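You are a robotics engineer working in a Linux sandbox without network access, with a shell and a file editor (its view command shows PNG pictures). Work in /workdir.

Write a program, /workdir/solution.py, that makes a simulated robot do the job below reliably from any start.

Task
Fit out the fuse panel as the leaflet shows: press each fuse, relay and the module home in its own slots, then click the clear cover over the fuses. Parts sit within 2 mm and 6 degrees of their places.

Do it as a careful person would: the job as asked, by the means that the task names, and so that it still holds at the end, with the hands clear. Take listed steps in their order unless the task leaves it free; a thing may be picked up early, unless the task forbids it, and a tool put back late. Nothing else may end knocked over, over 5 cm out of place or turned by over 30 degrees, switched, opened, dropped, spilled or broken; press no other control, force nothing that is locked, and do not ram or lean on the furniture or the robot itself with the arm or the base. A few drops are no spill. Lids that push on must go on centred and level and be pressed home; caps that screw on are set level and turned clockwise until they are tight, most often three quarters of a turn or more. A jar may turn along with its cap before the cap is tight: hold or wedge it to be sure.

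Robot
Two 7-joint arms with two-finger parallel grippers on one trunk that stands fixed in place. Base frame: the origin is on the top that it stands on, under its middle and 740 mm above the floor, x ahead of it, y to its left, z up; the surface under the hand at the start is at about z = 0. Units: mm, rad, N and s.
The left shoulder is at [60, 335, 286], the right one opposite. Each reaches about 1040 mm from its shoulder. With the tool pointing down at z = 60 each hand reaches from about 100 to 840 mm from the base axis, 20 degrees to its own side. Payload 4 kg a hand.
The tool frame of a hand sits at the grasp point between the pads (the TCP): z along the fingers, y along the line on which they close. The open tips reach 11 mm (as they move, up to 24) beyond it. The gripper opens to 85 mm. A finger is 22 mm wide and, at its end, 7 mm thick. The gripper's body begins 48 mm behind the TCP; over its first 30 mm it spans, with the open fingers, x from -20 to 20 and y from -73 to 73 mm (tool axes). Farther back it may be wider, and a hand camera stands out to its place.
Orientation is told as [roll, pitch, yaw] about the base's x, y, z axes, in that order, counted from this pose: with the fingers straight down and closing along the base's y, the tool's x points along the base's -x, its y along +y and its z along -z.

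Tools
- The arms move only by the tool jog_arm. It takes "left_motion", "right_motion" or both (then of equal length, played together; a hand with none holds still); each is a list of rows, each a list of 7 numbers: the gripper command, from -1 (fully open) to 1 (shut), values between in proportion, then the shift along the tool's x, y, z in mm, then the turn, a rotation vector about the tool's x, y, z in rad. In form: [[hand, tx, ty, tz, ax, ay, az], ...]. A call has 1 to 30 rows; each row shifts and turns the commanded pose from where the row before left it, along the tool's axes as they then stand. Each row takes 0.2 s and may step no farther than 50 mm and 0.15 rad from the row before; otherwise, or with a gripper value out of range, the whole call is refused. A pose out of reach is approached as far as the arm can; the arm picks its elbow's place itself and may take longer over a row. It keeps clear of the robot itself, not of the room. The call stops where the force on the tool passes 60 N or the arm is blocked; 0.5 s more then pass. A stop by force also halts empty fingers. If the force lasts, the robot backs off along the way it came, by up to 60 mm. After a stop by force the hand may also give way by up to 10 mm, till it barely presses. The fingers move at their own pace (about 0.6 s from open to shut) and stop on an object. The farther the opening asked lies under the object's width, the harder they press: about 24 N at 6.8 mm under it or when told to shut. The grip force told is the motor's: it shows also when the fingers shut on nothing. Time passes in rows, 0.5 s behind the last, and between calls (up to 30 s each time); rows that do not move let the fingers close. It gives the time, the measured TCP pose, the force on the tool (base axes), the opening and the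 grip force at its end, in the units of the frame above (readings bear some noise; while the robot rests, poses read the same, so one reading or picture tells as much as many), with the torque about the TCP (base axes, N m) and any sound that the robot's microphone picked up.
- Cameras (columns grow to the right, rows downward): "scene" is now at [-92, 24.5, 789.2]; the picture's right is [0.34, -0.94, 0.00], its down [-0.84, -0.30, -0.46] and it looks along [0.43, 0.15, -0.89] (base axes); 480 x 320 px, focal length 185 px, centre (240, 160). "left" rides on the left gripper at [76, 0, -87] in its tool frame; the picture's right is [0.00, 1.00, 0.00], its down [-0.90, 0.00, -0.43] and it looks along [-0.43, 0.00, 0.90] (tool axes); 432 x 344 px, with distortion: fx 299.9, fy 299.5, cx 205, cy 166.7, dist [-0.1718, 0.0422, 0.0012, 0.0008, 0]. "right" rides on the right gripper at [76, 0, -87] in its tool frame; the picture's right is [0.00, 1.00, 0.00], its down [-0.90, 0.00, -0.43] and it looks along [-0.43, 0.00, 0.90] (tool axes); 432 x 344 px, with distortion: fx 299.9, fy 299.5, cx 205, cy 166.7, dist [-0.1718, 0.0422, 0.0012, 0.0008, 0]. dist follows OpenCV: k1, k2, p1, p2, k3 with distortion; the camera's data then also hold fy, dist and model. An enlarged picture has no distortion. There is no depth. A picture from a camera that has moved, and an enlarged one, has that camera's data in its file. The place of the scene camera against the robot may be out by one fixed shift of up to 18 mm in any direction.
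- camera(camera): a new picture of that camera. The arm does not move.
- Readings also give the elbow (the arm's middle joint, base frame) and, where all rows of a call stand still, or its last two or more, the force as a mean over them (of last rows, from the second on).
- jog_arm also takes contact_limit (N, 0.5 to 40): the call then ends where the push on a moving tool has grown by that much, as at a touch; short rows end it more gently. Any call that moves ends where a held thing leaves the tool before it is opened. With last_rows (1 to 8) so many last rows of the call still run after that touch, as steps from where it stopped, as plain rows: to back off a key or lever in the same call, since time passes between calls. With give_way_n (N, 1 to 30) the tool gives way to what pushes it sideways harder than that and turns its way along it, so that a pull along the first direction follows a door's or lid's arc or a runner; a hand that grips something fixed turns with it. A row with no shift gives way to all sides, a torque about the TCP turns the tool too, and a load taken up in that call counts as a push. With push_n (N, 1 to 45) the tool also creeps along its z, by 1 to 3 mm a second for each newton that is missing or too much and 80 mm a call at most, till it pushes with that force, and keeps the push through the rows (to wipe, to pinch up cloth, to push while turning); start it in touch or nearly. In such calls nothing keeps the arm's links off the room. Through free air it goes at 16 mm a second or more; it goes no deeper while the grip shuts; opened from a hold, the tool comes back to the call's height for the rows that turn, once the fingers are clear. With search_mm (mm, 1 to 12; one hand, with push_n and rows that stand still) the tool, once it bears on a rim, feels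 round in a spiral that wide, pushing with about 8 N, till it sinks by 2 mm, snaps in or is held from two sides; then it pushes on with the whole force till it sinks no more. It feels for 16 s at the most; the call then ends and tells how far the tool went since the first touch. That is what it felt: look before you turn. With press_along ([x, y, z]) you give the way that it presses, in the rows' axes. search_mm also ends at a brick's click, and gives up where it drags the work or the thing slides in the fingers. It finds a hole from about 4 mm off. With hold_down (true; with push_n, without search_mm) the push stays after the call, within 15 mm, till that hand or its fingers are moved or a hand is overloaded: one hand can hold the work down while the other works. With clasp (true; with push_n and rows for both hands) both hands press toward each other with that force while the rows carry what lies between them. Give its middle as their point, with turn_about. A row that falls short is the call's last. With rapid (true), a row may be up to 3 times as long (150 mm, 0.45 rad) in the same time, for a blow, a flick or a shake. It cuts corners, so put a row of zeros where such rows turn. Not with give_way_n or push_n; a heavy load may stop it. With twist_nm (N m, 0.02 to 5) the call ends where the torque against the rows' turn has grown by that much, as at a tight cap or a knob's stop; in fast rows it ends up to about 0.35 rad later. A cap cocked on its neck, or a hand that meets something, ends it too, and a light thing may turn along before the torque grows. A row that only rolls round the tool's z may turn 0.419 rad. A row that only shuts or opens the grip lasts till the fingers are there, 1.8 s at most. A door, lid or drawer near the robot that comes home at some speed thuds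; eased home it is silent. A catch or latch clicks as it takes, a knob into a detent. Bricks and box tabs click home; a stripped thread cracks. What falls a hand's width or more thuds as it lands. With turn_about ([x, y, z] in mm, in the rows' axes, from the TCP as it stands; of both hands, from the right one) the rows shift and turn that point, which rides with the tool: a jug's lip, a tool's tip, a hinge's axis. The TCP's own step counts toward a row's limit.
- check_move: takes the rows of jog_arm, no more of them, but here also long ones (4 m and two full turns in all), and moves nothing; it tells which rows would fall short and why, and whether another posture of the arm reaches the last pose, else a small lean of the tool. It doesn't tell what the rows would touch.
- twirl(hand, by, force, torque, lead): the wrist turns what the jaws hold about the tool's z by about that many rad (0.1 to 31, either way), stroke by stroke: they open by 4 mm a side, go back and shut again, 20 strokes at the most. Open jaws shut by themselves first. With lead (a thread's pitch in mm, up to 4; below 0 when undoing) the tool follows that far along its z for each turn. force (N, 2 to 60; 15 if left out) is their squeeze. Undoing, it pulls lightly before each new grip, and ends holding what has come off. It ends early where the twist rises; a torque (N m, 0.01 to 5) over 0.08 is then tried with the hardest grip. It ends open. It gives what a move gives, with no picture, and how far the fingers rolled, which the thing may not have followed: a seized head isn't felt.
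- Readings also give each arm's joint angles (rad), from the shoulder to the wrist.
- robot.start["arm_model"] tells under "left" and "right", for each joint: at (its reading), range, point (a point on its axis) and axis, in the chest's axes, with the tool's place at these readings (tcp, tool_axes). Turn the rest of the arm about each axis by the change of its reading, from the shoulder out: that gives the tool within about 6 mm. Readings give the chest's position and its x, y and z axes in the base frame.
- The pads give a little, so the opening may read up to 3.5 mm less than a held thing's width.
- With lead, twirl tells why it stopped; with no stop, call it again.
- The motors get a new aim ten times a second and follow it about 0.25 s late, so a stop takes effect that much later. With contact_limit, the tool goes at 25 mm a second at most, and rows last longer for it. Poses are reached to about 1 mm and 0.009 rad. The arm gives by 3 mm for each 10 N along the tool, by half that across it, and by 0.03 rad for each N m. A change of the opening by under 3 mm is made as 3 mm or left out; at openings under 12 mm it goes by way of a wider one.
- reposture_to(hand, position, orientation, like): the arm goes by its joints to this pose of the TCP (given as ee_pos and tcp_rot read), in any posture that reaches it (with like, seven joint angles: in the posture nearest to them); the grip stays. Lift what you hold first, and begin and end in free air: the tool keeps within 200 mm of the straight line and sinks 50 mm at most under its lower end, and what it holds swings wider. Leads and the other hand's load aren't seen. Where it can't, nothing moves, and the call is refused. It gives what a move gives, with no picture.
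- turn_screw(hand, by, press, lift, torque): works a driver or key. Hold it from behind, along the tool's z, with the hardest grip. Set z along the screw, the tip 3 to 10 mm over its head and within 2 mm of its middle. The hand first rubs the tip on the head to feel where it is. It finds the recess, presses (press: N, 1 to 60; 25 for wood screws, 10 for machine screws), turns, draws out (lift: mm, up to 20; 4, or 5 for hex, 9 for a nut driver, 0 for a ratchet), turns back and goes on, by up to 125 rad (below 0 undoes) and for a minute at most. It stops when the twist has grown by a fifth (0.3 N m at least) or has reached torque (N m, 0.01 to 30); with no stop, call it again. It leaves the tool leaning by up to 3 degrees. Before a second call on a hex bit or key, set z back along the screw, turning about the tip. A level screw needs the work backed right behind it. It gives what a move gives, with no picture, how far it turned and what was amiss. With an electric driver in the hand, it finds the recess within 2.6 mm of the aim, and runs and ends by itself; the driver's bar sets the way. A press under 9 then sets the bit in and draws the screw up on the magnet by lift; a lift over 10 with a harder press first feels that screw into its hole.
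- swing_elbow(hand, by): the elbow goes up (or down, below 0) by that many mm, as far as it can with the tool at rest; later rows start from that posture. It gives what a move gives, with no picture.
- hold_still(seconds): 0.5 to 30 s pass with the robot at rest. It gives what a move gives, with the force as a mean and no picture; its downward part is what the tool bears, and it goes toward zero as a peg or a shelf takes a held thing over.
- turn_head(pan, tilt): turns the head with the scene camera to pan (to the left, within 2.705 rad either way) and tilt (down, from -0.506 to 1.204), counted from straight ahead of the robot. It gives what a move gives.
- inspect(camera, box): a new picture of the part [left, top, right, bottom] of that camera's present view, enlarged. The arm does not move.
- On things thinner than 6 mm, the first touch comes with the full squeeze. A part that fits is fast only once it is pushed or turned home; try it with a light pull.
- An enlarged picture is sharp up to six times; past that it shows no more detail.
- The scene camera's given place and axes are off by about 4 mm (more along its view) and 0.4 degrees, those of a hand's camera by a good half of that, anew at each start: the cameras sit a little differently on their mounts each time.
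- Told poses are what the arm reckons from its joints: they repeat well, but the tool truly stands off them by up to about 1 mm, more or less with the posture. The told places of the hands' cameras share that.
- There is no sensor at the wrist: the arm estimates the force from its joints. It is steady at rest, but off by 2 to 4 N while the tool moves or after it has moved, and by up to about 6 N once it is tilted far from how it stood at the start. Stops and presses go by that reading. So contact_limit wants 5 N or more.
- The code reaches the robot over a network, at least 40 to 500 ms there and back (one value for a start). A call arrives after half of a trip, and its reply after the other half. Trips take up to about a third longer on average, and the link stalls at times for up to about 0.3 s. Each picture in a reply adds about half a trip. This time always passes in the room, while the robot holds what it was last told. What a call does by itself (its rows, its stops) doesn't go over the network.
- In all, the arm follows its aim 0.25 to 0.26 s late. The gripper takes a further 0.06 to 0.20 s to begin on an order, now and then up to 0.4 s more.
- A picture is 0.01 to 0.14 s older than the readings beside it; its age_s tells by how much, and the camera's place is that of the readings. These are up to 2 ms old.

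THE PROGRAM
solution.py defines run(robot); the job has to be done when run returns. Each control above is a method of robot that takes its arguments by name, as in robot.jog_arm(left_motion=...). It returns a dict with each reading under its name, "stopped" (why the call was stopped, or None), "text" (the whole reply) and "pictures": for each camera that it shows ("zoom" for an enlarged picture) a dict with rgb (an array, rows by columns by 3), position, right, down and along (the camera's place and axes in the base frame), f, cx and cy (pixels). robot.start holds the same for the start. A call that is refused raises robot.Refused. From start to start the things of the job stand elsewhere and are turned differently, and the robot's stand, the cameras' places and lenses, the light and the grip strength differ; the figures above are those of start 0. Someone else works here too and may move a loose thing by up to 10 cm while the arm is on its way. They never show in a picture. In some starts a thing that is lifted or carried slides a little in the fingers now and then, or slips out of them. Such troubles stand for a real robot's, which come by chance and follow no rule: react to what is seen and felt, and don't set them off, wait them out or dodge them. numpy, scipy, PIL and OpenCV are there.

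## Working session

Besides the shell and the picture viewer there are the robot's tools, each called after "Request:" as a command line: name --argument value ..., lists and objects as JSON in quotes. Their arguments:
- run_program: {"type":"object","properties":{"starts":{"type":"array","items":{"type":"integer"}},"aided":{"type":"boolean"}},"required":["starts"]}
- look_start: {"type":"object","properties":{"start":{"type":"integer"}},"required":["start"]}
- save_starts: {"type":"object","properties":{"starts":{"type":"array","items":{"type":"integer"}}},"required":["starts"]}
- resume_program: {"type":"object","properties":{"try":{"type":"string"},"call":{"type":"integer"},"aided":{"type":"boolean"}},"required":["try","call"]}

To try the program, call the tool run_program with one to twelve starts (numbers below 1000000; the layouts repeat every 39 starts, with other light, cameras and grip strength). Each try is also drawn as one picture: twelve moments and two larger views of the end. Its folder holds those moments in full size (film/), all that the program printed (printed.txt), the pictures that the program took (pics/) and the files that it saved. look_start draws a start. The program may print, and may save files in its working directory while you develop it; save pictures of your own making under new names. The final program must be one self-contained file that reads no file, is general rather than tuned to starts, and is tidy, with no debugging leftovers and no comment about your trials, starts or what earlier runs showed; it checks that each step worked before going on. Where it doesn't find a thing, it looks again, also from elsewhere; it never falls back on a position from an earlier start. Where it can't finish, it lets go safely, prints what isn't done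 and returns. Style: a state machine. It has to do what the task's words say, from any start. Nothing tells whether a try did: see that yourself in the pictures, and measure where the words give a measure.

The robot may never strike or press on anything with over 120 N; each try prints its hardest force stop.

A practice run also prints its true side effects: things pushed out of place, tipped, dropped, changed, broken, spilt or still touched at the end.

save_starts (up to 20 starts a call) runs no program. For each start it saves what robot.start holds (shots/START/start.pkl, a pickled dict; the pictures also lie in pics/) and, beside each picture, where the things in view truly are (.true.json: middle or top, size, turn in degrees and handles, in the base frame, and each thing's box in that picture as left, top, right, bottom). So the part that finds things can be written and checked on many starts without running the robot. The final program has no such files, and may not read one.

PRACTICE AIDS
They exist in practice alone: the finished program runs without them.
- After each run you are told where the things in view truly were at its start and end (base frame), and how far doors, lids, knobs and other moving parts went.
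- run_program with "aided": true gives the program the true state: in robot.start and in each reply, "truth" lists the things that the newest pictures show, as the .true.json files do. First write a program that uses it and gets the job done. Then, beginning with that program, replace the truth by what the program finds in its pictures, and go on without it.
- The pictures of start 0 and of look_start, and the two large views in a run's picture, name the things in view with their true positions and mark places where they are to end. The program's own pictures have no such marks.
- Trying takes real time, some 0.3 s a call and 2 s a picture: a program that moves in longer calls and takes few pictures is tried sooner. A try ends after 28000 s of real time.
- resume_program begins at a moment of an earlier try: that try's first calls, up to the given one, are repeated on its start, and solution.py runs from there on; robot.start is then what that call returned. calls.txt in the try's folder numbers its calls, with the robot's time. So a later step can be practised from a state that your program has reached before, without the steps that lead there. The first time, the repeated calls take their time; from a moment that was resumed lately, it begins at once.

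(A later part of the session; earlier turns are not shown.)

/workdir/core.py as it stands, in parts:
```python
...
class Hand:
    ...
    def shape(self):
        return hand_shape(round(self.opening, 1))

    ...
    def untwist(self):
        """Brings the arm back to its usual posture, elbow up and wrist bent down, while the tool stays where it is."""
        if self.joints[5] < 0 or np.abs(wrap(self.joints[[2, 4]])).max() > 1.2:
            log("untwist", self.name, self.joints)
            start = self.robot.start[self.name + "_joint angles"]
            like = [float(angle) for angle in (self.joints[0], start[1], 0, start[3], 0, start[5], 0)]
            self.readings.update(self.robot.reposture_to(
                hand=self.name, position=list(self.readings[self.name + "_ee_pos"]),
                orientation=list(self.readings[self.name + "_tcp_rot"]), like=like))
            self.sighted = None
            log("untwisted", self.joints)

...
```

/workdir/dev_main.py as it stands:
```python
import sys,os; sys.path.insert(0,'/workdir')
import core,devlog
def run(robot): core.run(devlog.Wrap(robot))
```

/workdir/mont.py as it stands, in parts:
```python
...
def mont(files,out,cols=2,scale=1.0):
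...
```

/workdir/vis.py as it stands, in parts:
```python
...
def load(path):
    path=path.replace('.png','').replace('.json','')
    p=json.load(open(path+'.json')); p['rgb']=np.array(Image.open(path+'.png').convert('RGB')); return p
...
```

Request:
run_program --starts '[29,30,31,32,33,34,35,36,37,38]'

```text
start 29: the program ran to its end; ended at 2227 s after 1368 calls; force stops 0; side effects: none; picture: runs/052_start29/film.png
truly, at the start (base frame, mm): red fuse middle [253.0, 318.0, 5.0], turned 115.0 degrees; orange fuse middle [428.0, 679.0, 2.0], turned -152.0 degrees; green fuse middle [370.0, 700.0, 2.0], turned -13.0 degrees; yellow fuse middle [386.0, 532.0, 2.0], turned 19.0 degrees; blue fuse middle [407.0, 746.0, 2.0], turned -140.0 degrees; purple fuse middle [391.0, 397.0, 2.0], turned -144.0 degrees; black relay middle [158.0, 203.0, 14.0], turned -75.0 degrees; blue relay middle [394.0, 354.0, 14.0], turned 105.0 degrees; black relay middle [310.0, 318.0, 17.0], turned -90.0 degrees; flasher relay middle [150.0, 536.0, 15.0], turned -78.0 degrees; ignition module middle [464.0, 465.0, 12.0], turned 91.0 degrees; fuse cover middle [128.0, 648.0, 18.0], turned -97.0 degrees; input shaft middle [442.0, -25.0, 59.0], turned -90.0 degrees; output shaft middle [442.0, -79.0, 59.0], turned -90.0 degrees; yellow banded input gear middle [357.0, -17.0, 10.0], turned -90.0 degrees; red banded input gear middle [312.0, 48.0, 10.0], turned -90.0 degrees
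truly, at the end (base frame, mm): red fuse middle [260.0, 510.0, 32.0], turned -90.0 degrees; orange fuse middle [260.0, 483.0, 32.0], turned -90.0 degrees; green fuse middle [260.0, 456.0, 32.0], turned 90.0 degrees; yellow fuse middle [234.0, 510.0, 32.0], turned 90.0 degrees; blue fuse middle [234.0, 483.0, 32.0], turned -90.0 degrees; purple fuse middle [234.0, 456.0, 32.0], turned 90.0 degrees; black relay middle [307.0, 510.0, 30.0], turned -90.0 degrees; blue relay middle [307.0, 464.0, 30.0], turned -90.0 degrees; black relay middle [307.0, 418.0, 30.0], turned -90.0 degrees; flasher relay middle [307.0, 368.0, 34.0], turned -90.0 degrees; ignition module middle [249.0, 382.0, 39.0], turned -90.0 degrees; fuse cover middle [245.0, 483.0, 40.0], turned -90.0 degrees; yellow banded output gear middle [272.0, -512.0, 10.0], turned -90.0 degrees; fuse holder middle [269.0, 633.0, 7.0], turned -90.0 degrees; white banded output gear middle [372.0, -417.0, 10.0], turned -90.0 degrees; blue banded output gear middle [267.0, -407.0, 10.0], turned -90.0 degrees
yellow fuse (FAN 20): the left hand did not get where it was sent (stopped in row 6 (left hand): the held thing left the tool; the commanded pose is now the measured one)
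yellow fuse (FAN 20): the part is no longer there
yellow fuse (FAN 20): the right hand did not get where it was sent (stopped in row 19 (right hand): the held thing left the tool; the commanded pose is now the measured one)
blue relay (BEAM): the right hand did not get where it was sent (stopped in row 26 (right hand): the held thing left the tool; the commanded pose is now the measured one)
blue relay (BEAM): the left hand did not get where it was sent (stopped in row 5 (left hand): the held thing left the tool; the commanded pose is now the measured one)
ignition module: the part did not come up with the hand
fuse cover: the left hand did not get where it was sent (stopped in row 11 (left hand): the held thing left the tool; the commanded pose is now the measured one)
The fuse panel is fitted out.

start 30: the program ran to its end; ended at 1528 s after 991 calls; force stops 0; side effects: none; picture: runs/052_start30/film.png
truly, at the start (base frame, mm): red fuse middle [383.0, 128.0, 2.0], turned 166.0 degrees; yellow fuse middle [370.0, 37.0, 2.0], turned -81.0 degrees; blue fuse middle [427.0, 313.0, 2.0], turned 72.0 degrees; black relay middle [431.0, 44.0, 14.0], turned 104.0 degrees; blue relay middle [101.0, -82.0, 14.0], turned -131.0 degrees; black relay middle [438.0, -56.0, 14.0], turned 85.0 degrees; flasher relay middle [257.0, -25.0, 26.0], turned -74.0 degrees; ignition module middle [416.0, 219.0, 12.0], turned 49.0 degrees; fuse cover middle [393.0, 446.0, 18.0], turned 74.0 degrees; ignition holder middle [377.0, -52.0, 7.0], turned -90.0 degrees; input shaft middle [442.0, -325.0, 59.0], turned -90.0 degrees; fuse panel leaflet middle [604.0, 173.0, 133.0], turned -91.0 degrees; red banded input gear middle [312.0, -252.0, 10.0],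 turned -90.0 degrees; output shaft middle [442.0, -379.0, 59.0], turned -90.0 degrees; yellow banded input gear middle [357.0, -317.0, 10.0], turned -90.0 degrees; shaft block middle [442.0, -352.0, 12.0], turned -90.0 degrees
truly, at the end (base frame, mm): red fuse middle [260.0, 210.0, 32.0], turned 90.0 degrees; orange fuse middle [260.0, 183.0, 32.0], turned 90.0 degrees; yellow fuse middle [234.0, 210.0, 32.0], turned 90.0 degrees; blue fuse middle [234.0, 183.0, 32.0], turned 90.0 degrees; black relay middle [307.0, 118.0, 30.0], turned -90.0 degrees; blue relay middle [307.0, 164.0, 30.0], turned -90.0 degrees; black relay middle [307.0, 210.0, 30.0], turned -90.0 degrees; flasher relay middle [307.0, 68.0, 34.0], turned -90.0 degrees; ignition module middle [249.0, 82.0, 39.0], turned -90.0 degrees; fuse cover middle [245.0, 183.0, 40.0], turned -90.0 degrees; output shaft middle [442.0, -379.0, 59.0], turned -90.0 degrees; blue banded output gear middle [267.0, -707.0, 10.0], turned -90.0 degrees; large knurled nut middle [432.0, -467.0, 8.0], turned 180.0 degrees; white banded output gear middle [372.0, -717.0, 10.0], turned -90.0 degrees; ball bearing middle [347.0, -397.0, 5.0], turned -90.0 degrees; ball bearing middle [272.0, -397.0, 5.0], turned -90.0 degrees
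green fuse (MAIN 30): the left hand did not get where it was sent (stopped in row 4 (left hand): the held thing left the tool; the commanded pose is now the measured one)
green fuse (MAIN 30): the left hand did not get where it was sent (stopped in row 7 (left hand): the held thing left the tool; the commanded pose is now the measured one)
yellow fuse (FAN 20): the left hand did not get where it was sent (stopped in row 14 (left hand): the held thing left the tool; the commanded pose is now the measured one)
black relay (HORN): the part is no longer there
The fuse panel is fitted out.

start 31: the program ran to its end; ended at 1549 s after 992 calls; force stops 0; side effects: none; picture: runs/052_start31/film.png
truly, at the start (base frame, mm): red fuse middle [341.0, -4.0, 2.0], turned -118.0 degrees; orange fuse middle [259.0, 205.0, 6.0], turned -134.0 degrees; green fuse middle [339.0, 206.0, 2.0], turned -180.0 degrees; yellow fuse middle [361.0, 189.0, 2.0], turned -7.0 degrees; purple fuse middle [397.0, 225.0, 2.0], turned -60.0 degrees; black relay middle [376.0, 79.0, 14.0], turned -133.0 degrees; blue relay middle [333.0, -199.0, 14.0], turned 48.0 degrees; black relay middle [147.0, -259.0, 14.0], turned 153.0 degrees; flasher relay middle [11.0, 101.0, 15.0], turned -153.0 degrees; ignition module middle [257.0, -224.0, 12.0], turned -16.0 degrees; fuse cover middle [362.0, 372.0, 18.0], turned 165.0 degrees; fuse panel leaflet middle [560.0, 33.0, 133.0], turned -94.0 degrees; ignition holder middle [327.0, -102.0, 7.0], turned -90.0 degrees; relay holder middle [214.0, -112.0, 7.0], turned -90.0 degrees
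truly, at the end (base frame, mm): orange fuse middle [210.0, 133.0, 32.0], turned 90.0 degrees; green fuse middle [210.0, 106.0, 32.0], turned 90.0 degrees; yellow fuse middle [184.0, 160.0, 32.0], turned 90.0 degrees; purple fuse middle [184.0, 106.0, 32.0], turned 90.0 degrees; black relay middle [257.0, 160.0, 30.0], turned -90.0 degrees; blue relay middle [257.0, 114.0, 30.0], turned -90.0 degrees; black relay middle [257.0, 68.0, 30.0], turned -91.0 degrees; flasher relay middle [257.0, 18.0, 34.0], turned -90.0 degrees; ignition module middle [199.0, 32.0, 39.0], turned -90.0 degrees; fuse cover middle [195.0, 133.0, 40.0], turned -90.0 degrees; output shaft middle [392.0, -429.0, 59.0], turned -90.0 degrees; large knurled nut middle [382.0, -517.0, 8.0], turned -180.0 degrees; input shaft middle [392.0, -375.0, 59.0], turned -90.0 degrees; ball bearing middle [297.0, -447.0, 5.0], turned -90.0 degrees; ball bearing middle [222.0, -447.0, 5.0], turned -90.0 degrees; gearbox leaflet middle [581.0, -592.0, 133.0], turned -90.0 degrees
blue fuse (IGN 15): the left hand did not get where it was sent (stopped in row 10 (left hand): the held thing left the tool; the commanded pose is now the measured one)
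purple fuse (TAIL 3): the part is no longer there
blue relay (BEAM): the part did not come up with the hand
black relay (HORN): the part did not come up with the hand
ignition module: the left hand did not get where it was sent (stopped in row 6 (left hand): the held thing left the tool; the commanded pose is now the measured one)
fuse cover: the left hand did not get where it was sent (stopped in row 15 (left hand): the held thing left the tool; the commanded pose is now the measured one)
The fuse panel is fitted out.

start 32: the program ran to its end; ended at 1661 s after 1126 calls; force stops 0; side effects: none; picture: runs/052_start32/film.png
truly, at the start (base frame, mm): red fuse middle [121.0, 629.0, 2.0], turned -46.0 degrees; green fuse middle [393.0, 612.0, 2.0], turned 163.0 degrees; yellow fuse middle [155.0, 514.0, 2.0], turned -168.0 degrees; blue fuse middle [451.0, 632.0, 2.0], turned -117.0 degrees; purple fuse middle [464.0, 563.0, 2.0], turned 34.0 degrees; black relay middle [442.0, 185.0, 14.0], turned 3.0 degrees; blue relay middle [132.0, 128.0, 14.0], turned -12.0 degrees; black relay middle [409.0, 346.0, 14.0], turned -31.0 degrees; flasher relay middle [187.0, 429.0, 15.0], turned 158.0 degrees; ignition module middle [416.0, 427.0, 12.0], turned -107.0 degrees; fuse cover middle [194.0, 756.0, 18.0], turned 115.0 degrees; input shaft middle [442.0, -25.0, 59.0], turned -90.0 degrees; output shaft middle [442.0, -79.0, 59.0], turned -90.0 degrees; red banded input gear middle [312.0, 48.0, 10.0], turned -90.0 degrees; yellow banded input gear middle [357.0, -17.0, 10.0], turned -90.0 degrees; shaft block middle [442.0, -52.0, 12.0], turned -90.0 degrees
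truly, at the end (base frame, mm): red fuse middle [260.0, 510.0, 32.0], turned -90.0 degrees; green fuse middle [260.0, 456.0, 32.0], turned 90.0 degrees; yellow fuse middle [234.0, 510.0, 32.0], turned 90.0 degrees; blue fuse middle [234.0, 483.0, 32.0], turned -90.0 degrees; purple fuse middle [234.0, 456.0, 32.0], turned 90.0 degrees; black relay middle [307.0, 510.0, 30.0], turned -90.0 degrees; blue relay middle [307.0, 464.0, 30.0], turned -91.0 degrees; black relay middle [307.0, 418.0, 30.0], turned -90.0 degrees; flasher relay middle [307.0, 368.0, 34.0], turned -90.0 degrees; ignition module middle [249.0, 382.0, 39.0], turned -90.0 degrees; fuse cover middle [245.0, 483.0, 40.0], turned -90.0 degrees; fuse holder middle [268.0, 633.0, 7.0], turned -90.0 degrees; yellow banded output gear middle [272.0, -512.0, 10.0], turned -90.0 degrees; white banded output gear middle [372.0, -417.0, 10.0], turned -90.0 degrees; blue banded output gear middle [267.0, -407.0, 10.0], turned -90.0 degrees; bearing plate middle [462.0, -436.0, 6.0], turned -90.0 degrees
red fuse (LAMP 10): the right hand did not get where it was sent (stopped in row 29 (right hand): the held thing left the tool; the commanded pose is now the measured one)
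red fuse (LAMP 10): the right hand did not get where it was sent (stopped in row 20 (right hand): the held thing left the tool; the commanded pose is now the measured one)
red fuse (LAMP 10): the right hand did not get where it was sent (None)
yellow fuse (FAN 20): the right hand did not get where it was sent (stopped in row 8 (right hand): the held thing left the tool; the commanded pose is now the measured one)
ignition module: the part did not come up with the hand
The fuse panel is fitted out.

start 33: the program ran to its end; ended at 1073 s after 767 calls; force stops 0; side effects: none; picture: runs/052_start33/film.png
truly, at the start (base frame, mm): red fuse middle [445.0, 390.0, 2.0], turned 130.0 degrees; green fuse middle [300.0, 636.0, 2.0], turned 140.0 degrees; yellow fuse middle [160.0, 621.0, 2.0], turned 46.0 degrees; blue fuse middle [139.0, 502.0, 2.0], turned 22.0 degrees; purple fuse middle [86.0, 557.0, 2.0], turned 100.0 degrees; black relay middle [150.0, 325.0, 14.0], turned 95.0 degrees; blue relay middle [419.0, 308.0, 14.0], turned -124.0 degrees; black relay middle [372.0, 48.0, 14.0], turned 155.0 degrees; flasher relay middle [378.0, 391.0, 15.0], turned 133.0 degrees; ignition module middle [238.0, 25.0, 12.0], turned 167.0 degrees; fuse cover middle [410.0, 531.0, 18.0], turned -81.0 degrees; input shaft middle [442.0, -125.0, 59.0], turned -90.0 degrees; red banded input gear middle [312.0, -52.0, 10.0], turned -90.0 degrees; ignition holder middle [377.0, 148.0, 7.0], turned -90.0 degrees; output shaft middle [442.0, -179.0, 59.0], turned -90.0 degrees; yellow banded input gear middle [357.0, -117.0, 10.0], turned -90.0 degrees
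truly, at the end (base frame, mm): red fuse middle [260.0, 410.0, 32.0], turned 90.0 degrees; orange fuse middle [260.0, 383.0, 32.0], turned 90.0 degrees; green fuse middle [260.0, 356.0, 32.0], turned 90.0 degrees; yellow fuse middle [234.0, 410.0, 32.0], turned 90.0 degrees; blue fuse middle [234.0, 383.0, 32.0], turned 90.0 degrees; purple fuse middle [234.0, 355.0, 32.0], turned 90.0 degrees; black relay middle [307.0, 318.0, 30.0], turned -90.0 degrees; blue relay middle [307.0, 364.0, 30.0], turned -90.0 degrees; black relay middle [307.0, 410.0, 30.0], turned -91.0 degrees; flasher relay middle [307.0, 268.0, 34.0], turned -90.0 degrees; ignition module middle [249.0, 282.0, 39.0], turned -90.0 degrees; fuse cover middle [245.0, 383.0, 40.0], turned -90.0 degrees; fuse holder middle [268.0, 533.0, 7.0], turned -90.0 degrees; yellow banded output gear middle [272.0, -612.0, 10.0], turned -90.0 degrees; blue banded output gear middle [267.0, -507.0, 10.0], turned -90.0 degrees; white banded output gear middle [372.0, -517.0, 10.0], turned -90.0 degrees
The fuse panel is fitted out.

start 34: the program ran to its end; ended at 1661 s after 1012 calls; force stops 0; side effects: none; picture: runs/052_start34/film.png
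truly, at the start (base frame, mm): orange fuse middle [431.0, 480.0, 2.0], turned 133.0 degrees; yellow fuse middle [399.0, 687.0, 2.0], turned -136.0 degrees; blue fuse middle [365.0, 639.0, 2.0], turned 104.0 degrees; black relay middle [430.0, 153.0, 14.0], turned -96.0 degrees; black relay middle [368.0, 453.0, 14.0], turned 170.0 degrees; flasher relay middle [459.0, 268.0, 15.0], turned 122.0 degrees; ignition module middle [420.0, 354.0, 12.0], turned 69.0 degrees; fuse cover middle [483.0, 624.0, 18.0], turned -95.0 degrees; input shaft middle [442.0, -25.0, 59.0], turned -90.0 degrees; output shaft middle [442.0, -79.0, 59.0], turned -90.0 degrees; red banded input gear middle [312.0, 48.0, 10.0], turned -90.0 degrees; yellow banded input gear middle [357.0, -17.0, 10.0], turned -90.0 degrees; shaft block middle [442.0, -52.0, 12.0], turned -90.0 degrees; fuse holder middle [268.0, 633.0, 7.0], turned -90.0 degrees; blue banded input gear middle [267.0, -22.0, 10.0], turned -90.0 degrees; ball bearing middle [347.0, -97.0, 5.0], turned -90.0 degrees
truly, at the end (base frame, mm): red fuse middle [260.0, 510.0, 32.0], turned -90.0 degrees; orange fuse middle [260.0, 483.0, 32.0], turned -90.0 degrees; yellow fuse middle [234.0, 510.0, 32.0], turned -90.0 degrees; blue fuse middle [234.0, 483.0, 32.0], turned -90.0 degrees; black relay middle [307.0, 510.0, 30.0], turned -91.0 degrees; blue relay middle [307.0, 464.0, 30.0], turned -90.0 degrees; black relay middle [307.0, 418.0, 30.0], turned -90.0 degrees; flasher relay middle [307.0, 368.0, 34.0], turned -89.0 degrees; ignition module middle [249.0, 382.0, 39.0], turned -90.0 degrees; fuse cover middle [245.0, 483.0, 40.0], turned 90.0 degrees; yellow banded output gear middle [272.0, -512.0, 10.0], turned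 -90.0 degrees; fuse holder middle [268.0, 633.0, 7.0], turned -90.0 degrees; white banded output gear middle [372.0, -417.0, 10.0], turned -90.0 degrees; blue banded output gear middle [267.0, -407.0, 10.0], turned -90.0 degrees; bearing plate middle [462.0, -436.0, 6.0], turned -90.0 degrees
green fuse (MAIN 30): the part is no longer there
The fuse panel is fitted out.

start 35: the program ran to its end; ended at 1699 s after 1010 calls; force stops 0; side effects: none; picture: runs/052_start35/film.png
truly, at the start (base frame, mm): orange fuse middle [445.0, 56.0, 2.0], turned -130.0 degrees; green fuse middle [431.0, 131.0, 2.0], turned 55.0 degrees; yellow fuse middle [359.0, 218.0, 2.0], turned -139.0 degrees; black relay middle [113.0, -213.0, 14.0], turned 135.0 degrees; blue relay middle [80.0, 43.0, 14.0], turned 28.0 degrees; black relay middle [371.0, 27.0, 14.0], turned 42.0 degrees; flasher relay middle [213.0, -246.0, 15.0], turned -85.0 degrees; ignition module middle [327.0, -205.0, 12.0], turned -102.0 degrees; fuse cover middle [384.0, 310.0, 18.0], turned 36.0 degrees; input shaft middle [392.0, -375.0, 59.0], turned -90.0 degrees; output shaft middle [392.0, -429.0, 59.0], turned -90.0 degrees; fuse panel leaflet middle [585.0, 47.0, 133.0], turned -91.0 degrees; shaft block middle [392.0, -402.0, 12.0], turned -90.0 degrees; yellow banded input gear middle [307.0, -367.0, 10.0], turned -90.0 degrees; red banded input gear middle [262.0, -302.0, 10.0], turned -90.0 degrees; ball bearing middle [297.0, -447.0, 5.0], turned -90.0 degrees
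truly, at the end (base frame, mm): red fuse middle [210.0, 160.0, 32.0], turned 90.0 degrees; orange fuse middle [210.0, 133.0, 32.0], turned 90.0 degrees; green fuse middle [210.0, 106.0, 32.0], turned -90.0 degrees; yellow fuse middle [184.0, 160.0, 32.0], turned 90.0 degrees; blue fuse middle [184.0, 133.0, 32.0], turned -90.0 degrees; black relay middle [257.0, 68.0, 30.0], turned -89.0 degrees; blue relay middle [257.0, 114.0, 30.0], turned -89.0 degrees; black relay middle [257.0, 160.0, 30.0], turned -90.0 degrees; flasher relay middle [257.0, 18.0, 34.0], turned -90.0 degrees; ignition module middle [199.0, 32.0, 39.0], turned -90.0 degrees; fuse cover middle [195.0, 133.0, 40.0], turned 90.0 degrees; output shaft middle [392.0, -429.0, 59.0], turned -90.0 degrees; large knurled nut middle [382.0, -517.0, 8.0], turned 180.0 degrees; input shaft middle [392.0, -375.0, 59.0], turned -90.0 degrees; ball bearing middle [297.0, -447.0, 5.0], turned -90.0 degrees; ball bearing middle [222.0, -447.0, 5.0], turned -90.0 degrees
green fuse (MAIN 30): the left hand did not get where it was sent (stopped in row 14 (left hand): the held thing left the tool; the commanded pose is now the measured one)
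green fuse (MAIN 30): the left hand did not get where it was sent (stopped in row 26 (left hand): the held thing left the tool; the commanded pose is now the measured one)
blue fuse (IGN 15): the right hand did not get where it was sent (stopped in row 5 (right hand): the held thing left the tool; the commanded pose is now the measured one)
blue fuse (IGN 15): the right hand did not get where it was sent (stopped in row 13 (right hand): the held thing left the tool; the commanded pose is now the measured one)
blue relay (BEAM): the right hand did not get where it was sent (stopped in row 21 (right hand): the held thing left the tool; the commanded pose is now the measured one)
black relay (HORN): the part has turned in the fingers
flasher relay: the left hand did not get where it was sent (stopped in row 12 (left hand): the held thing left the tool; the commanded pose is now the measured one)
The fuse panel is fitted out.

start 36: the program ran to its end; ended at 1007 s after 772 calls; force stops 0; side effects: none; picture: runs/052_start36/film.png
truly, at the start (base frame, mm): red fuse middle [396.0, 414.0, 2.0], turned -59.0 degrees; purple fuse middle [432.0, 228.0, 2.0], turned 133.0 degrees; black relay middle [390.0, 203.0, 14.0], turned 176.0 degrees; blue relay middle [399.0, 30.0, 14.0], turned -39.0 degrees; black relay middle [437.0, 130.0, 14.0], turned -102.0 degrees; flasher relay middle [104.0, -160.0, 15.0], turned -106.0 degrees; ignition module middle [431.0, -164.0, 12.0], turned -41.0 degrees; fuse cover middle [387.0, 328.0, 18.0], turned -90.0 degrees; ignition holder middle [377.0, -52.0, 7.0], turned -90.0 degrees; fuse panel leaflet middle [607.0, 69.0, 133.0], turned -86.0 degrees; relay holder middle [264.0, -62.0, 7.0], turned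 -90.0 degrees; fuse holder middle [268.0, 333.0, 7.0], turned -90.0 degrees; red banded input gear middle [312.0, -252.0, 10.0], turned -90.0 degrees; red scrap tray middle [265.0, 855.0, 13.0], turned -90.0 degrees; input shaft middle [442.0, -325.0, 59.0], turned -90.0 degrees; yellow banded input gear middle [357.0, -317.0, 10.0], turned -90.0 degrees
truly, at the end (base frame, mm): red fuse middle [260.0, 210.0, 32.0], turned 90.0 degrees; orange fuse middle [260.0, 183.0, 32.0], turned 90.0 degrees; blue fuse middle [234.0, 183.0, 32.0], turned 90.0 degrees; black relay middle [307.0, 118.0, 30.0], turned -91.0 degrees; blue relay middle [307.0, 164.0, 30.0], turned -90.0 degrees; black relay middle [307.0, 210.0, 30.0], turned -90.0 degrees; flasher relay middle [307.0, 68.0, 34.0], turned -90.0 degrees; ignition module middle [249.0, 82.0, 39.0], turned -90.0 degrees; fuse cover middle [245.0, 183.0, 40.0], turned -90.0 degrees; output shaft middle [442.0, -379.0, 59.0], turned -90.0 degrees; blue banded output gear middle [267.0, -707.0, 10.0], turned -90.0 degrees; large knurled nut middle [432.0, -467.0, 8.0], turned 180.0 degrees; white banded output gear middle [372.0, -717.0, 10.0], turned -90.0 degrees; ball bearing middle [347.0, -397.0, 5.0], turned -90.0 degrees; ball bearing middle [272.0, -397.0, 5.0], turned -90.0 degrees; input shaft middle [442.0, -325.0, 59.0], turned -90.0 degrees
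The fuse panel is fitted out.

start 37: the program ran to its end; ended at 1337 s after 803 calls; force stops 0; side effects: none; picture: runs/052_start37/film.png
truly, at the start (base frame, mm): red fuse middle [421.0, 346.0, 2.0], turned -174.0 degrees; green fuse middle [479.0, 504.0, 2.0], turned -18.0 degrees; blue fuse middle [379.0, 256.0, 2.0], turned -72.0 degrees; purple fuse middle [419.0, 316.0, 2.0], turned -66.0 degrees; black relay middle [387.0, 132.0, 14.0], turned -1.0 degrees; blue relay middle [82.0, 113.0, 14.0], turned 142.0 degrees; black relay middle [139.0, 65.0, 14.0], turned 96.0 degrees; flasher relay middle [458.0, 277.0, 15.0], turned 44.0 degrees; ignition module middle [467.0, 134.0, 12.0], turned 101.0 degrees; fuse cover middle [315.0, 555.0, 18.0], turned 32.0 degrees; ignition holder middle [377.0, 48.0, 7.0], turned -90.0 degrees; relay holder middle [264.0, 38.0, 7.0], turned -90.0 degrees; fuse holder middle [268.0, 433.0, 7.0], turned -90.0 degrees; red banded input gear middle [312.0, -152.0, 10.0], turned -90.0 degrees; input shaft middle [442.0, -225.0, 59.0], turned -90.0 degrees; fuse panel leaflet middle [621.0, 208.0, 133.0], turned -90.0 degrees
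truly, at the end (base frame, mm): red fuse middle [260.0, 310.0, 32.0], turned 90.0 degrees; orange fuse middle [260.0, 283.0, 32.0], turned -90.0 degrees; green fuse middle [260.0, 256.0, 32.0], turned 90.0 degrees; blue fuse middle [234.0, 283.0, 32.0], turned 90.0 degrees; purple fuse middle [234.0, 256.0, 32.0], turned 90.0 degrees; black relay middle [307.0, 218.0, 30.0], turned -90.0 degrees; blue relay middle [307.0, 264.0, 30.0], turned -91.0 degrees; black relay middle [307.0, 310.0, 30.0], turned -89.0 degrees; flasher relay middle [307.0, 168.0, 34.0], turned -89.0 degrees; ignition module middle [249.0, 182.0, 39.0], turned -90.0 degrees; fuse cover middle [245.0, 283.0, 40.0], turned -90.0 degrees; blue banded output gear middle [267.0, -607.0, 10.0], turned -90.0 degrees; white banded output gear middle [372.0, -617.0, 10.0], turned -90.0 degrees; fuse holder middle [268.0, 433.0, 7.0], turned -90.0 degrees; yellow banded output gear middle [272.0, -712.0, 10.0], turned -90.0 degrees; bearing plate middle [462.0, -636.0, 6.0], turned -90.0 degrees
yellow fuse (FAN 20): the fingers met something
yellow fuse (FAN 20): the right hand did not get where it was sent (None)
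The fuse panel is fitted out.

start 38: the program ran to its end; ended at 1181 s after 894 calls; force stops 0; side effects: none; picture: runs/052_start38/film.png
truly, at the start (base frame, mm): red fuse middle [467.0, 322.0, 2.0], turned 12.0 degrees; orange fuse middle [373.0, 672.0, 2.0], turned -160.0 degrees; green fuse middle [123.0, 693.0, 2.0], turned 77.0 degrees; purple fuse middle [86.0, 515.0, 2.0], turned 103.0 degrees; black relay middle [221.0, 116.0, 14.0], turned 161.0 degrees; blue relay middle [414.0, 343.0, 14.0], turned 84.0 degrees; black relay middle [173.0, 251.0, 14.0], turned -117.0 degrees; flasher relay middle [146.0, 603.0, 15.0], turned -105.0 degrees; ignition module middle [93.0, 132.0, 12.0], turned -165.0 degrees; fuse cover middle [225.0, 754.0, 18.0], turned -50.0 degrees; input shaft middle [442.0, -25.0, 59.0], turned -90.0 degrees; output shaft middle [442.0, -79.0, 59.0], turned -90.0 degrees; red banded input gear middle [312.0, 48.0, 10.0], turned -90.0 degrees; yellow banded input gear middle [357.0, -17.0, 10.0], turned -90.0 degrees; shaft block middle [442.0, -52.0, 12.0], turned -90.0 degrees; blue banded input gear middle [267.0, -22.0, 10.0], turned -90.0 degrees
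truly, at the end (base frame, mm): orange fuse middle [260.0, 483.0, 32.0], turned -90.0 degrees; green fuse middle [260.0, 456.0, 32.0], turned 90.0 degrees; purple fuse middle [234.0, 456.0, 32.0], turned 90.0 degrees; black relay middle [307.0, 510.0, 30.0], turned -90.0 degrees; blue relay middle [307.0, 464.0, 30.0], turned -90.0 degrees; black relay middle [307.0, 418.0, 30.0], turned -91.0 degrees; flasher relay middle [307.0, 368.0, 34.0], turned -90.0 degrees; ignition module middle [249.0, 382.0, 39.0], turned -90.0 degrees; fuse cover middle [245.0, 483.0, 40.0], turned -90.0 degrees; yellow banded output gear middle [272.0, -512.0, 10.0], turned -90.0 degrees; fuse holder middle [268.0, 633.0, 7.0], turned -90.0 degrees; white banded output gear middle [372.0, -417.0, 10.0], turned -90.0 degrees; blue banded output gear middle [267.0, -407.0, 10.0], turned -90.0 degrees; bearing plate middle [462.0, -436.0, 6.0], turned -90.0 degrees; fuse panel leaflet middle [621.0, 419.0, 133.0], turned -86.0 degrees
The fuse panel is fitted out.
```

```bash
cd /workdir; ls runs/052_start38 runs/052_start38/film; ls runs/052_start38/pics | tail -8; cat mont.py
```

```text
runs/052_start38:
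calls.txt
film
film.png
pics
printed.txt
solution.py

runs/052_start38/film:
00_0s.png
01_22s.png
02_71s.png
03_110s.png
04_190s.png
05_266s.png
06_413s.png
07_573s.png
08_708s.png
09_833s.png
10_1027s.png
11_1181s.png
935_zoom.json
935_zoom.png
937_zoom.json
937_zoom.png
938_zoom.json
938_zoom.png
940_zoom.json
940_zoom.png
import sys,cv2,numpy as np
def mont(files,out,cols=2,scale=1.0):
    ims=[cv2.imread(f) if isinstance(f,str) else f for f in files]
    ims=[cv2.resize(i,None,fx=scale,fy=scale,interpolation=cv2.INTER_CUBIC) for i in ims]
    h=max(i.shape[0] for i in ims); w=max(i.shape[1] for i in ims)
    rows=(len(ims)+cols-1)//cols
    M=np.zeros((rows*h,cols*w,3),np.uint8)
    for k,i in enumerate(ims):
        M[k//cols*h:k//cols*h+i.shape[0],k%cols*w:k%cols*w+i.shape[1]]=i
        if isinstance(files[k],str): cv2.putText(M,files[k].split('/')[-1][:-4],(k%cols*w+2,k//cols*h+12),0,0.4,(0,255,255),1)
    cv2.imwrite(out,M)
if __name__=='__main__':
    mont(sys.argv[4:],sys.argv[1],int(sys.argv[2]),float(sys.argv[3]))
```

View /workdir/runs/052_start38/film.png

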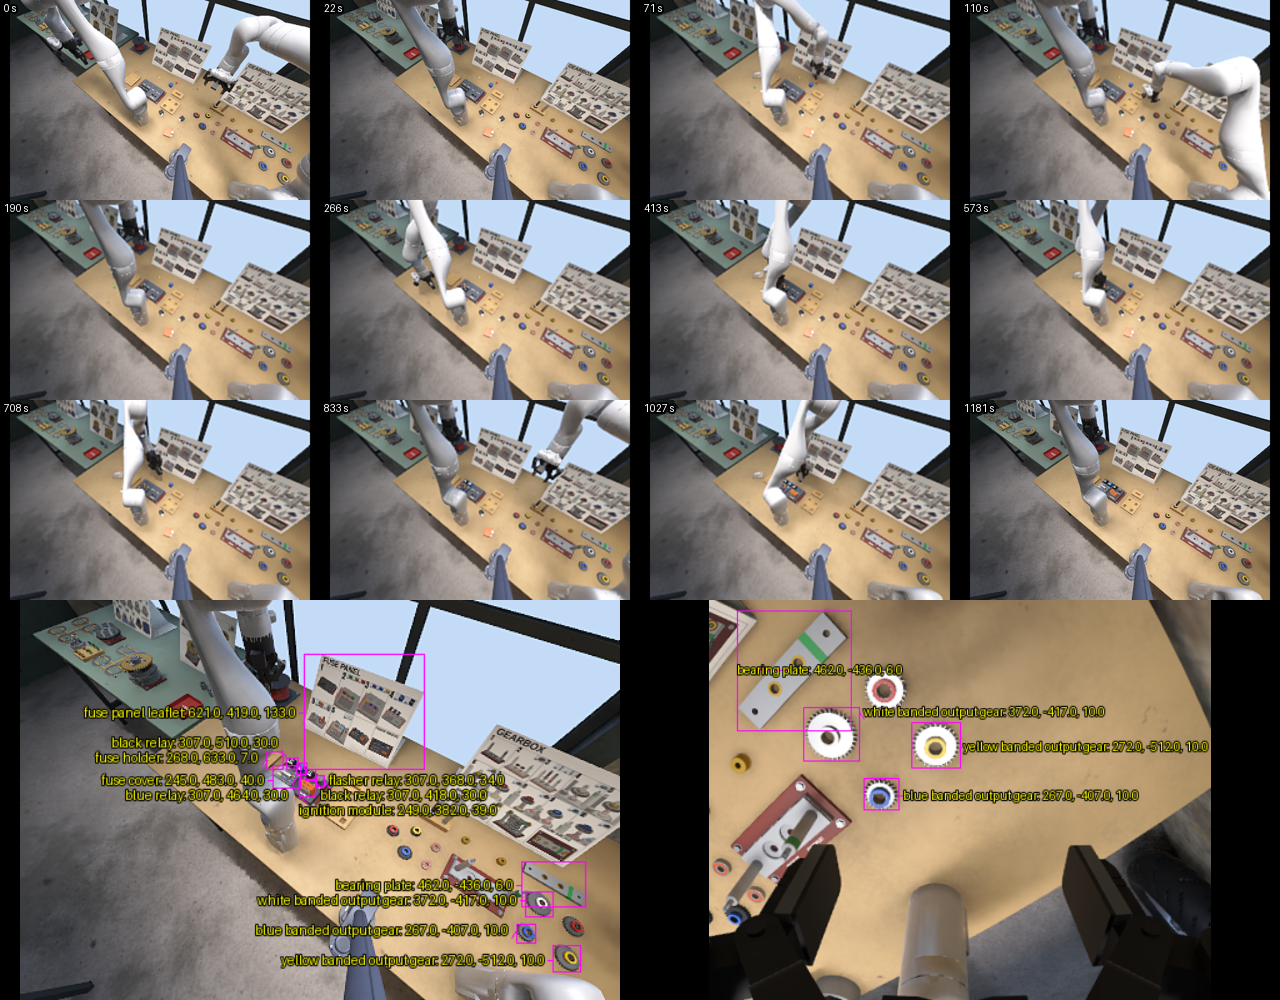

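```bash
cd /workdir && cat > endview.py <<'EOF'
import sys,glob,re
from mont import mont
import cv2
run=sys.argv[1]; back=int(sys.argv[2]) if len(sys.argv)>2 else 3
ims=[]
for d in sorted(glob.glob(f'runs/{run}_start*'),key=lambda d:int(d.split('start')[1])):
    ps=sorted(glob.glob(d+'/pics/*_zoom.png'),key=lambda p:int(re.findall(r'/(\d+)_',p)[-1]))
    i=cv2.imread(ps[-back]); cv2.putText(i,d.split('_')[1],(4,20),0,0.7,(0,255,255),2); ims.append(i)
mont(ims,'v/a.png',4,0.85)
EOF
python endview.py 052 3
```

```text
(no output)
```

View /workdir/v/a.png

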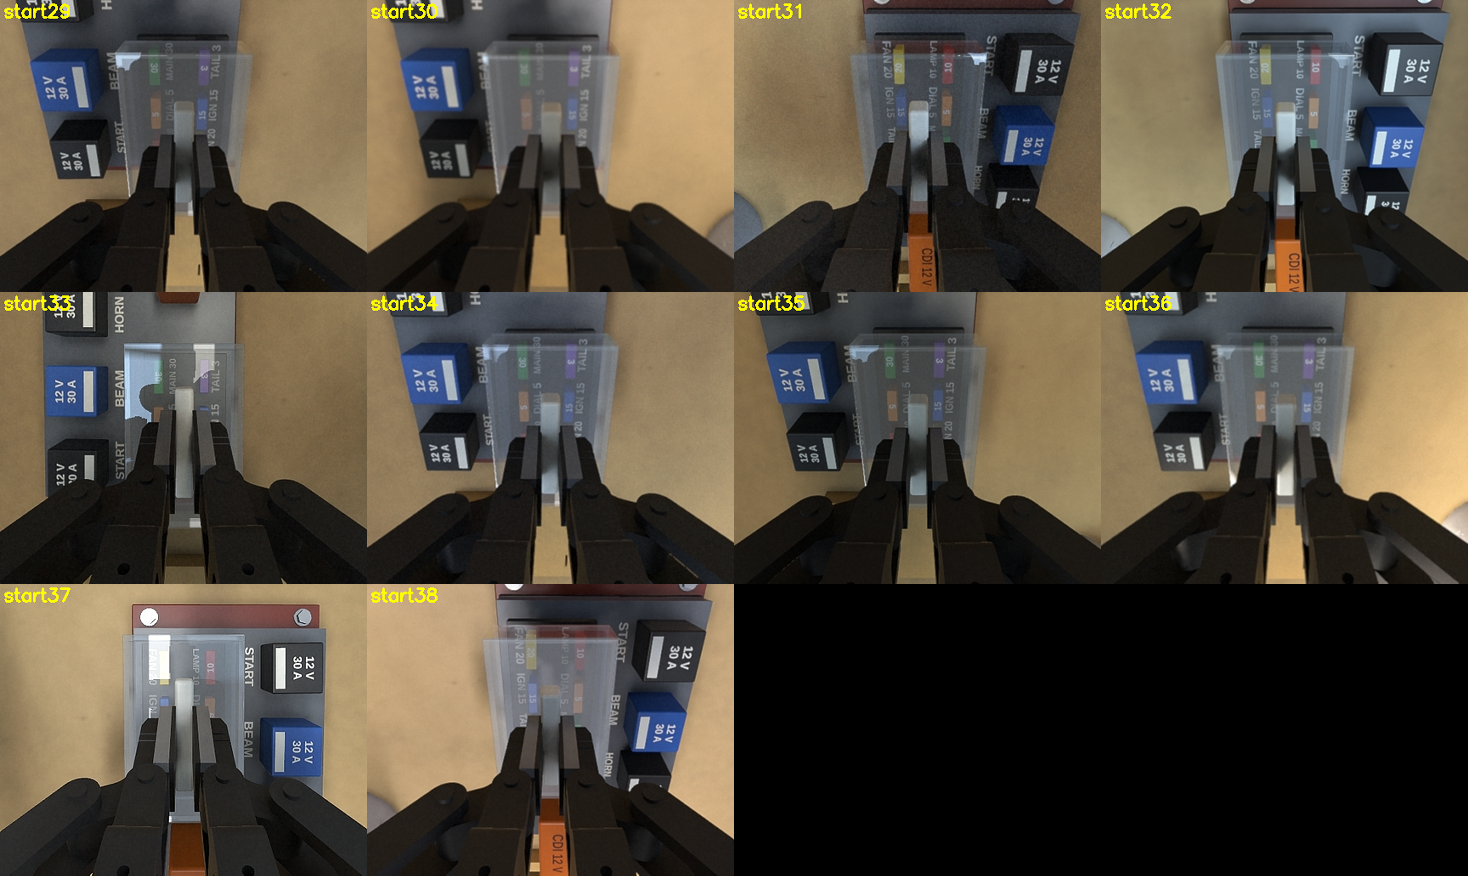

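```bash
cd /workdir && python - <<'EOF'
import glob,re,json,cv2
from mont import mont
def zs(d): return sorted(glob.glob(d+'/pics/*_zoom.png'),key=lambda p:int(re.findall(r'/(\d+)_',p)[-1]))
ims=[]
for s in range(29,39):
    ps=[p for p in zs(f'runs/052_start{s}')[:14] if json.load(open(p[:-3]+'json'))['position'][2]>600]
    i=cv2.imread(ps[-1]); h,w=i.shape[:2]; i=cv2.resize(i[int(h*.1):int(h*.9),int(w*.2):int(w*.8)],(360,320)); cv2.putText(i,str(s),(4,20),0,0.7,(0,255,255),2); ims.append(i)
ps=zs('runs/052_start36')
import numpy as np
c=[]
for p in ps[-40:]:
    i=cv2.imread(p); hsv=cv2.cvtColor(i,cv2.COLOR_BGR2HSV); c.append((int(((hsv[...,0]>22)&(hsv[...,0]<32)&(hsv[...,1]>150)).sum()),p))
for n,p in sorted(c)[-2:]: ims.append(cv2.resize(cv2.imread(p),(360,320))); print(n,p)
mont(ims,'v/a.png',4,1.0)
EOF
```

```text
646 runs/052_start36/pics/754_zoom.png
772 runs/052_start36/pics/657_zoom.png
```

View /workdir/v/a.png

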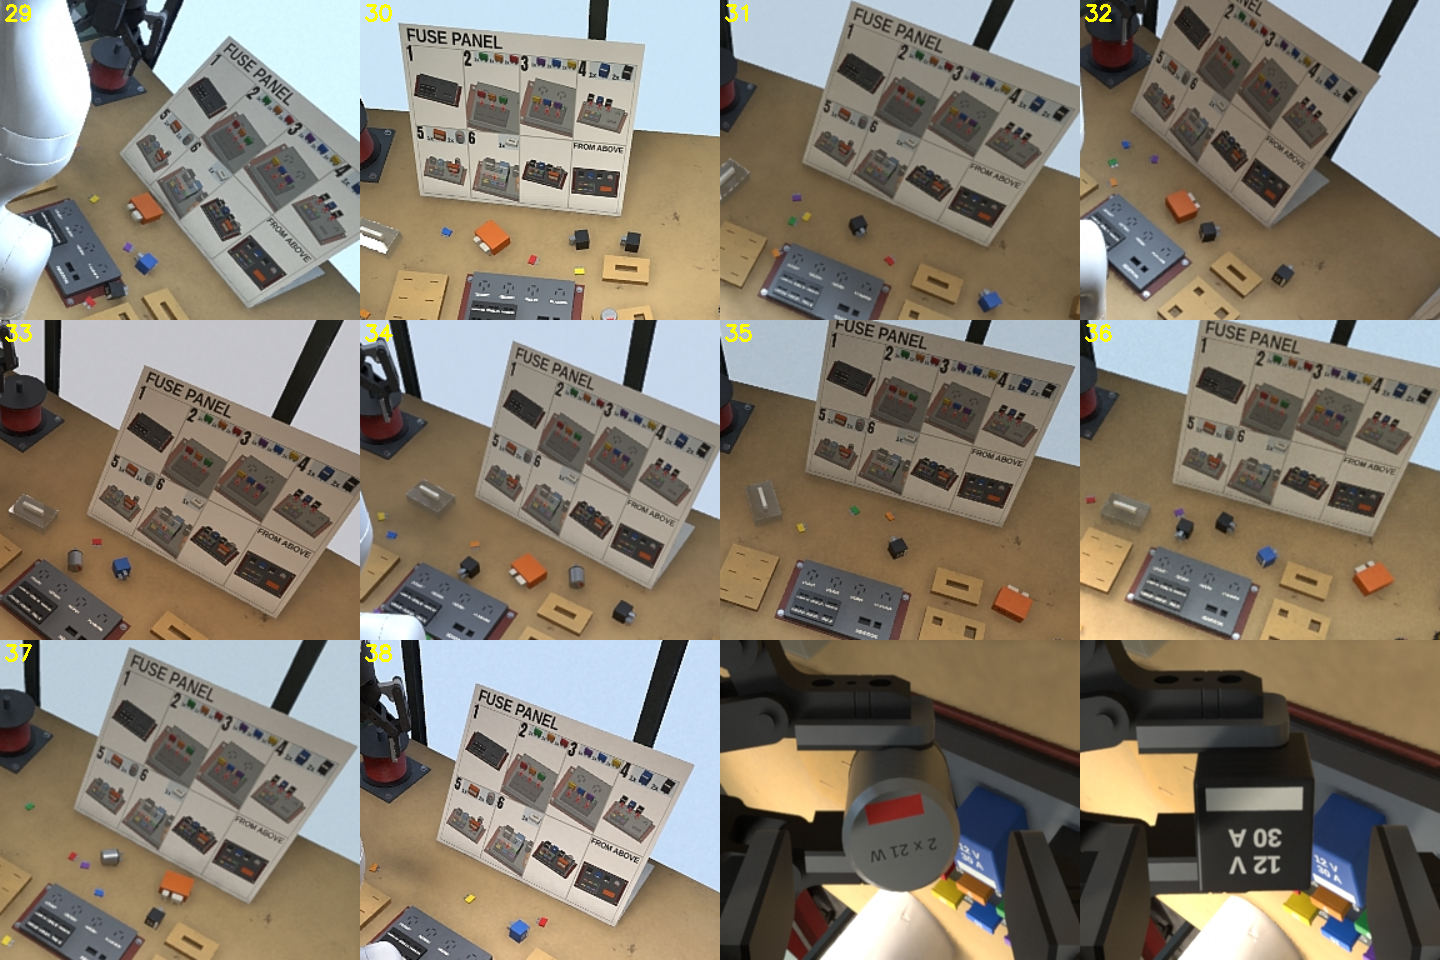

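```bash
cd /workdir && cp dev_main.py solution.py
```

```text
(no output)
```

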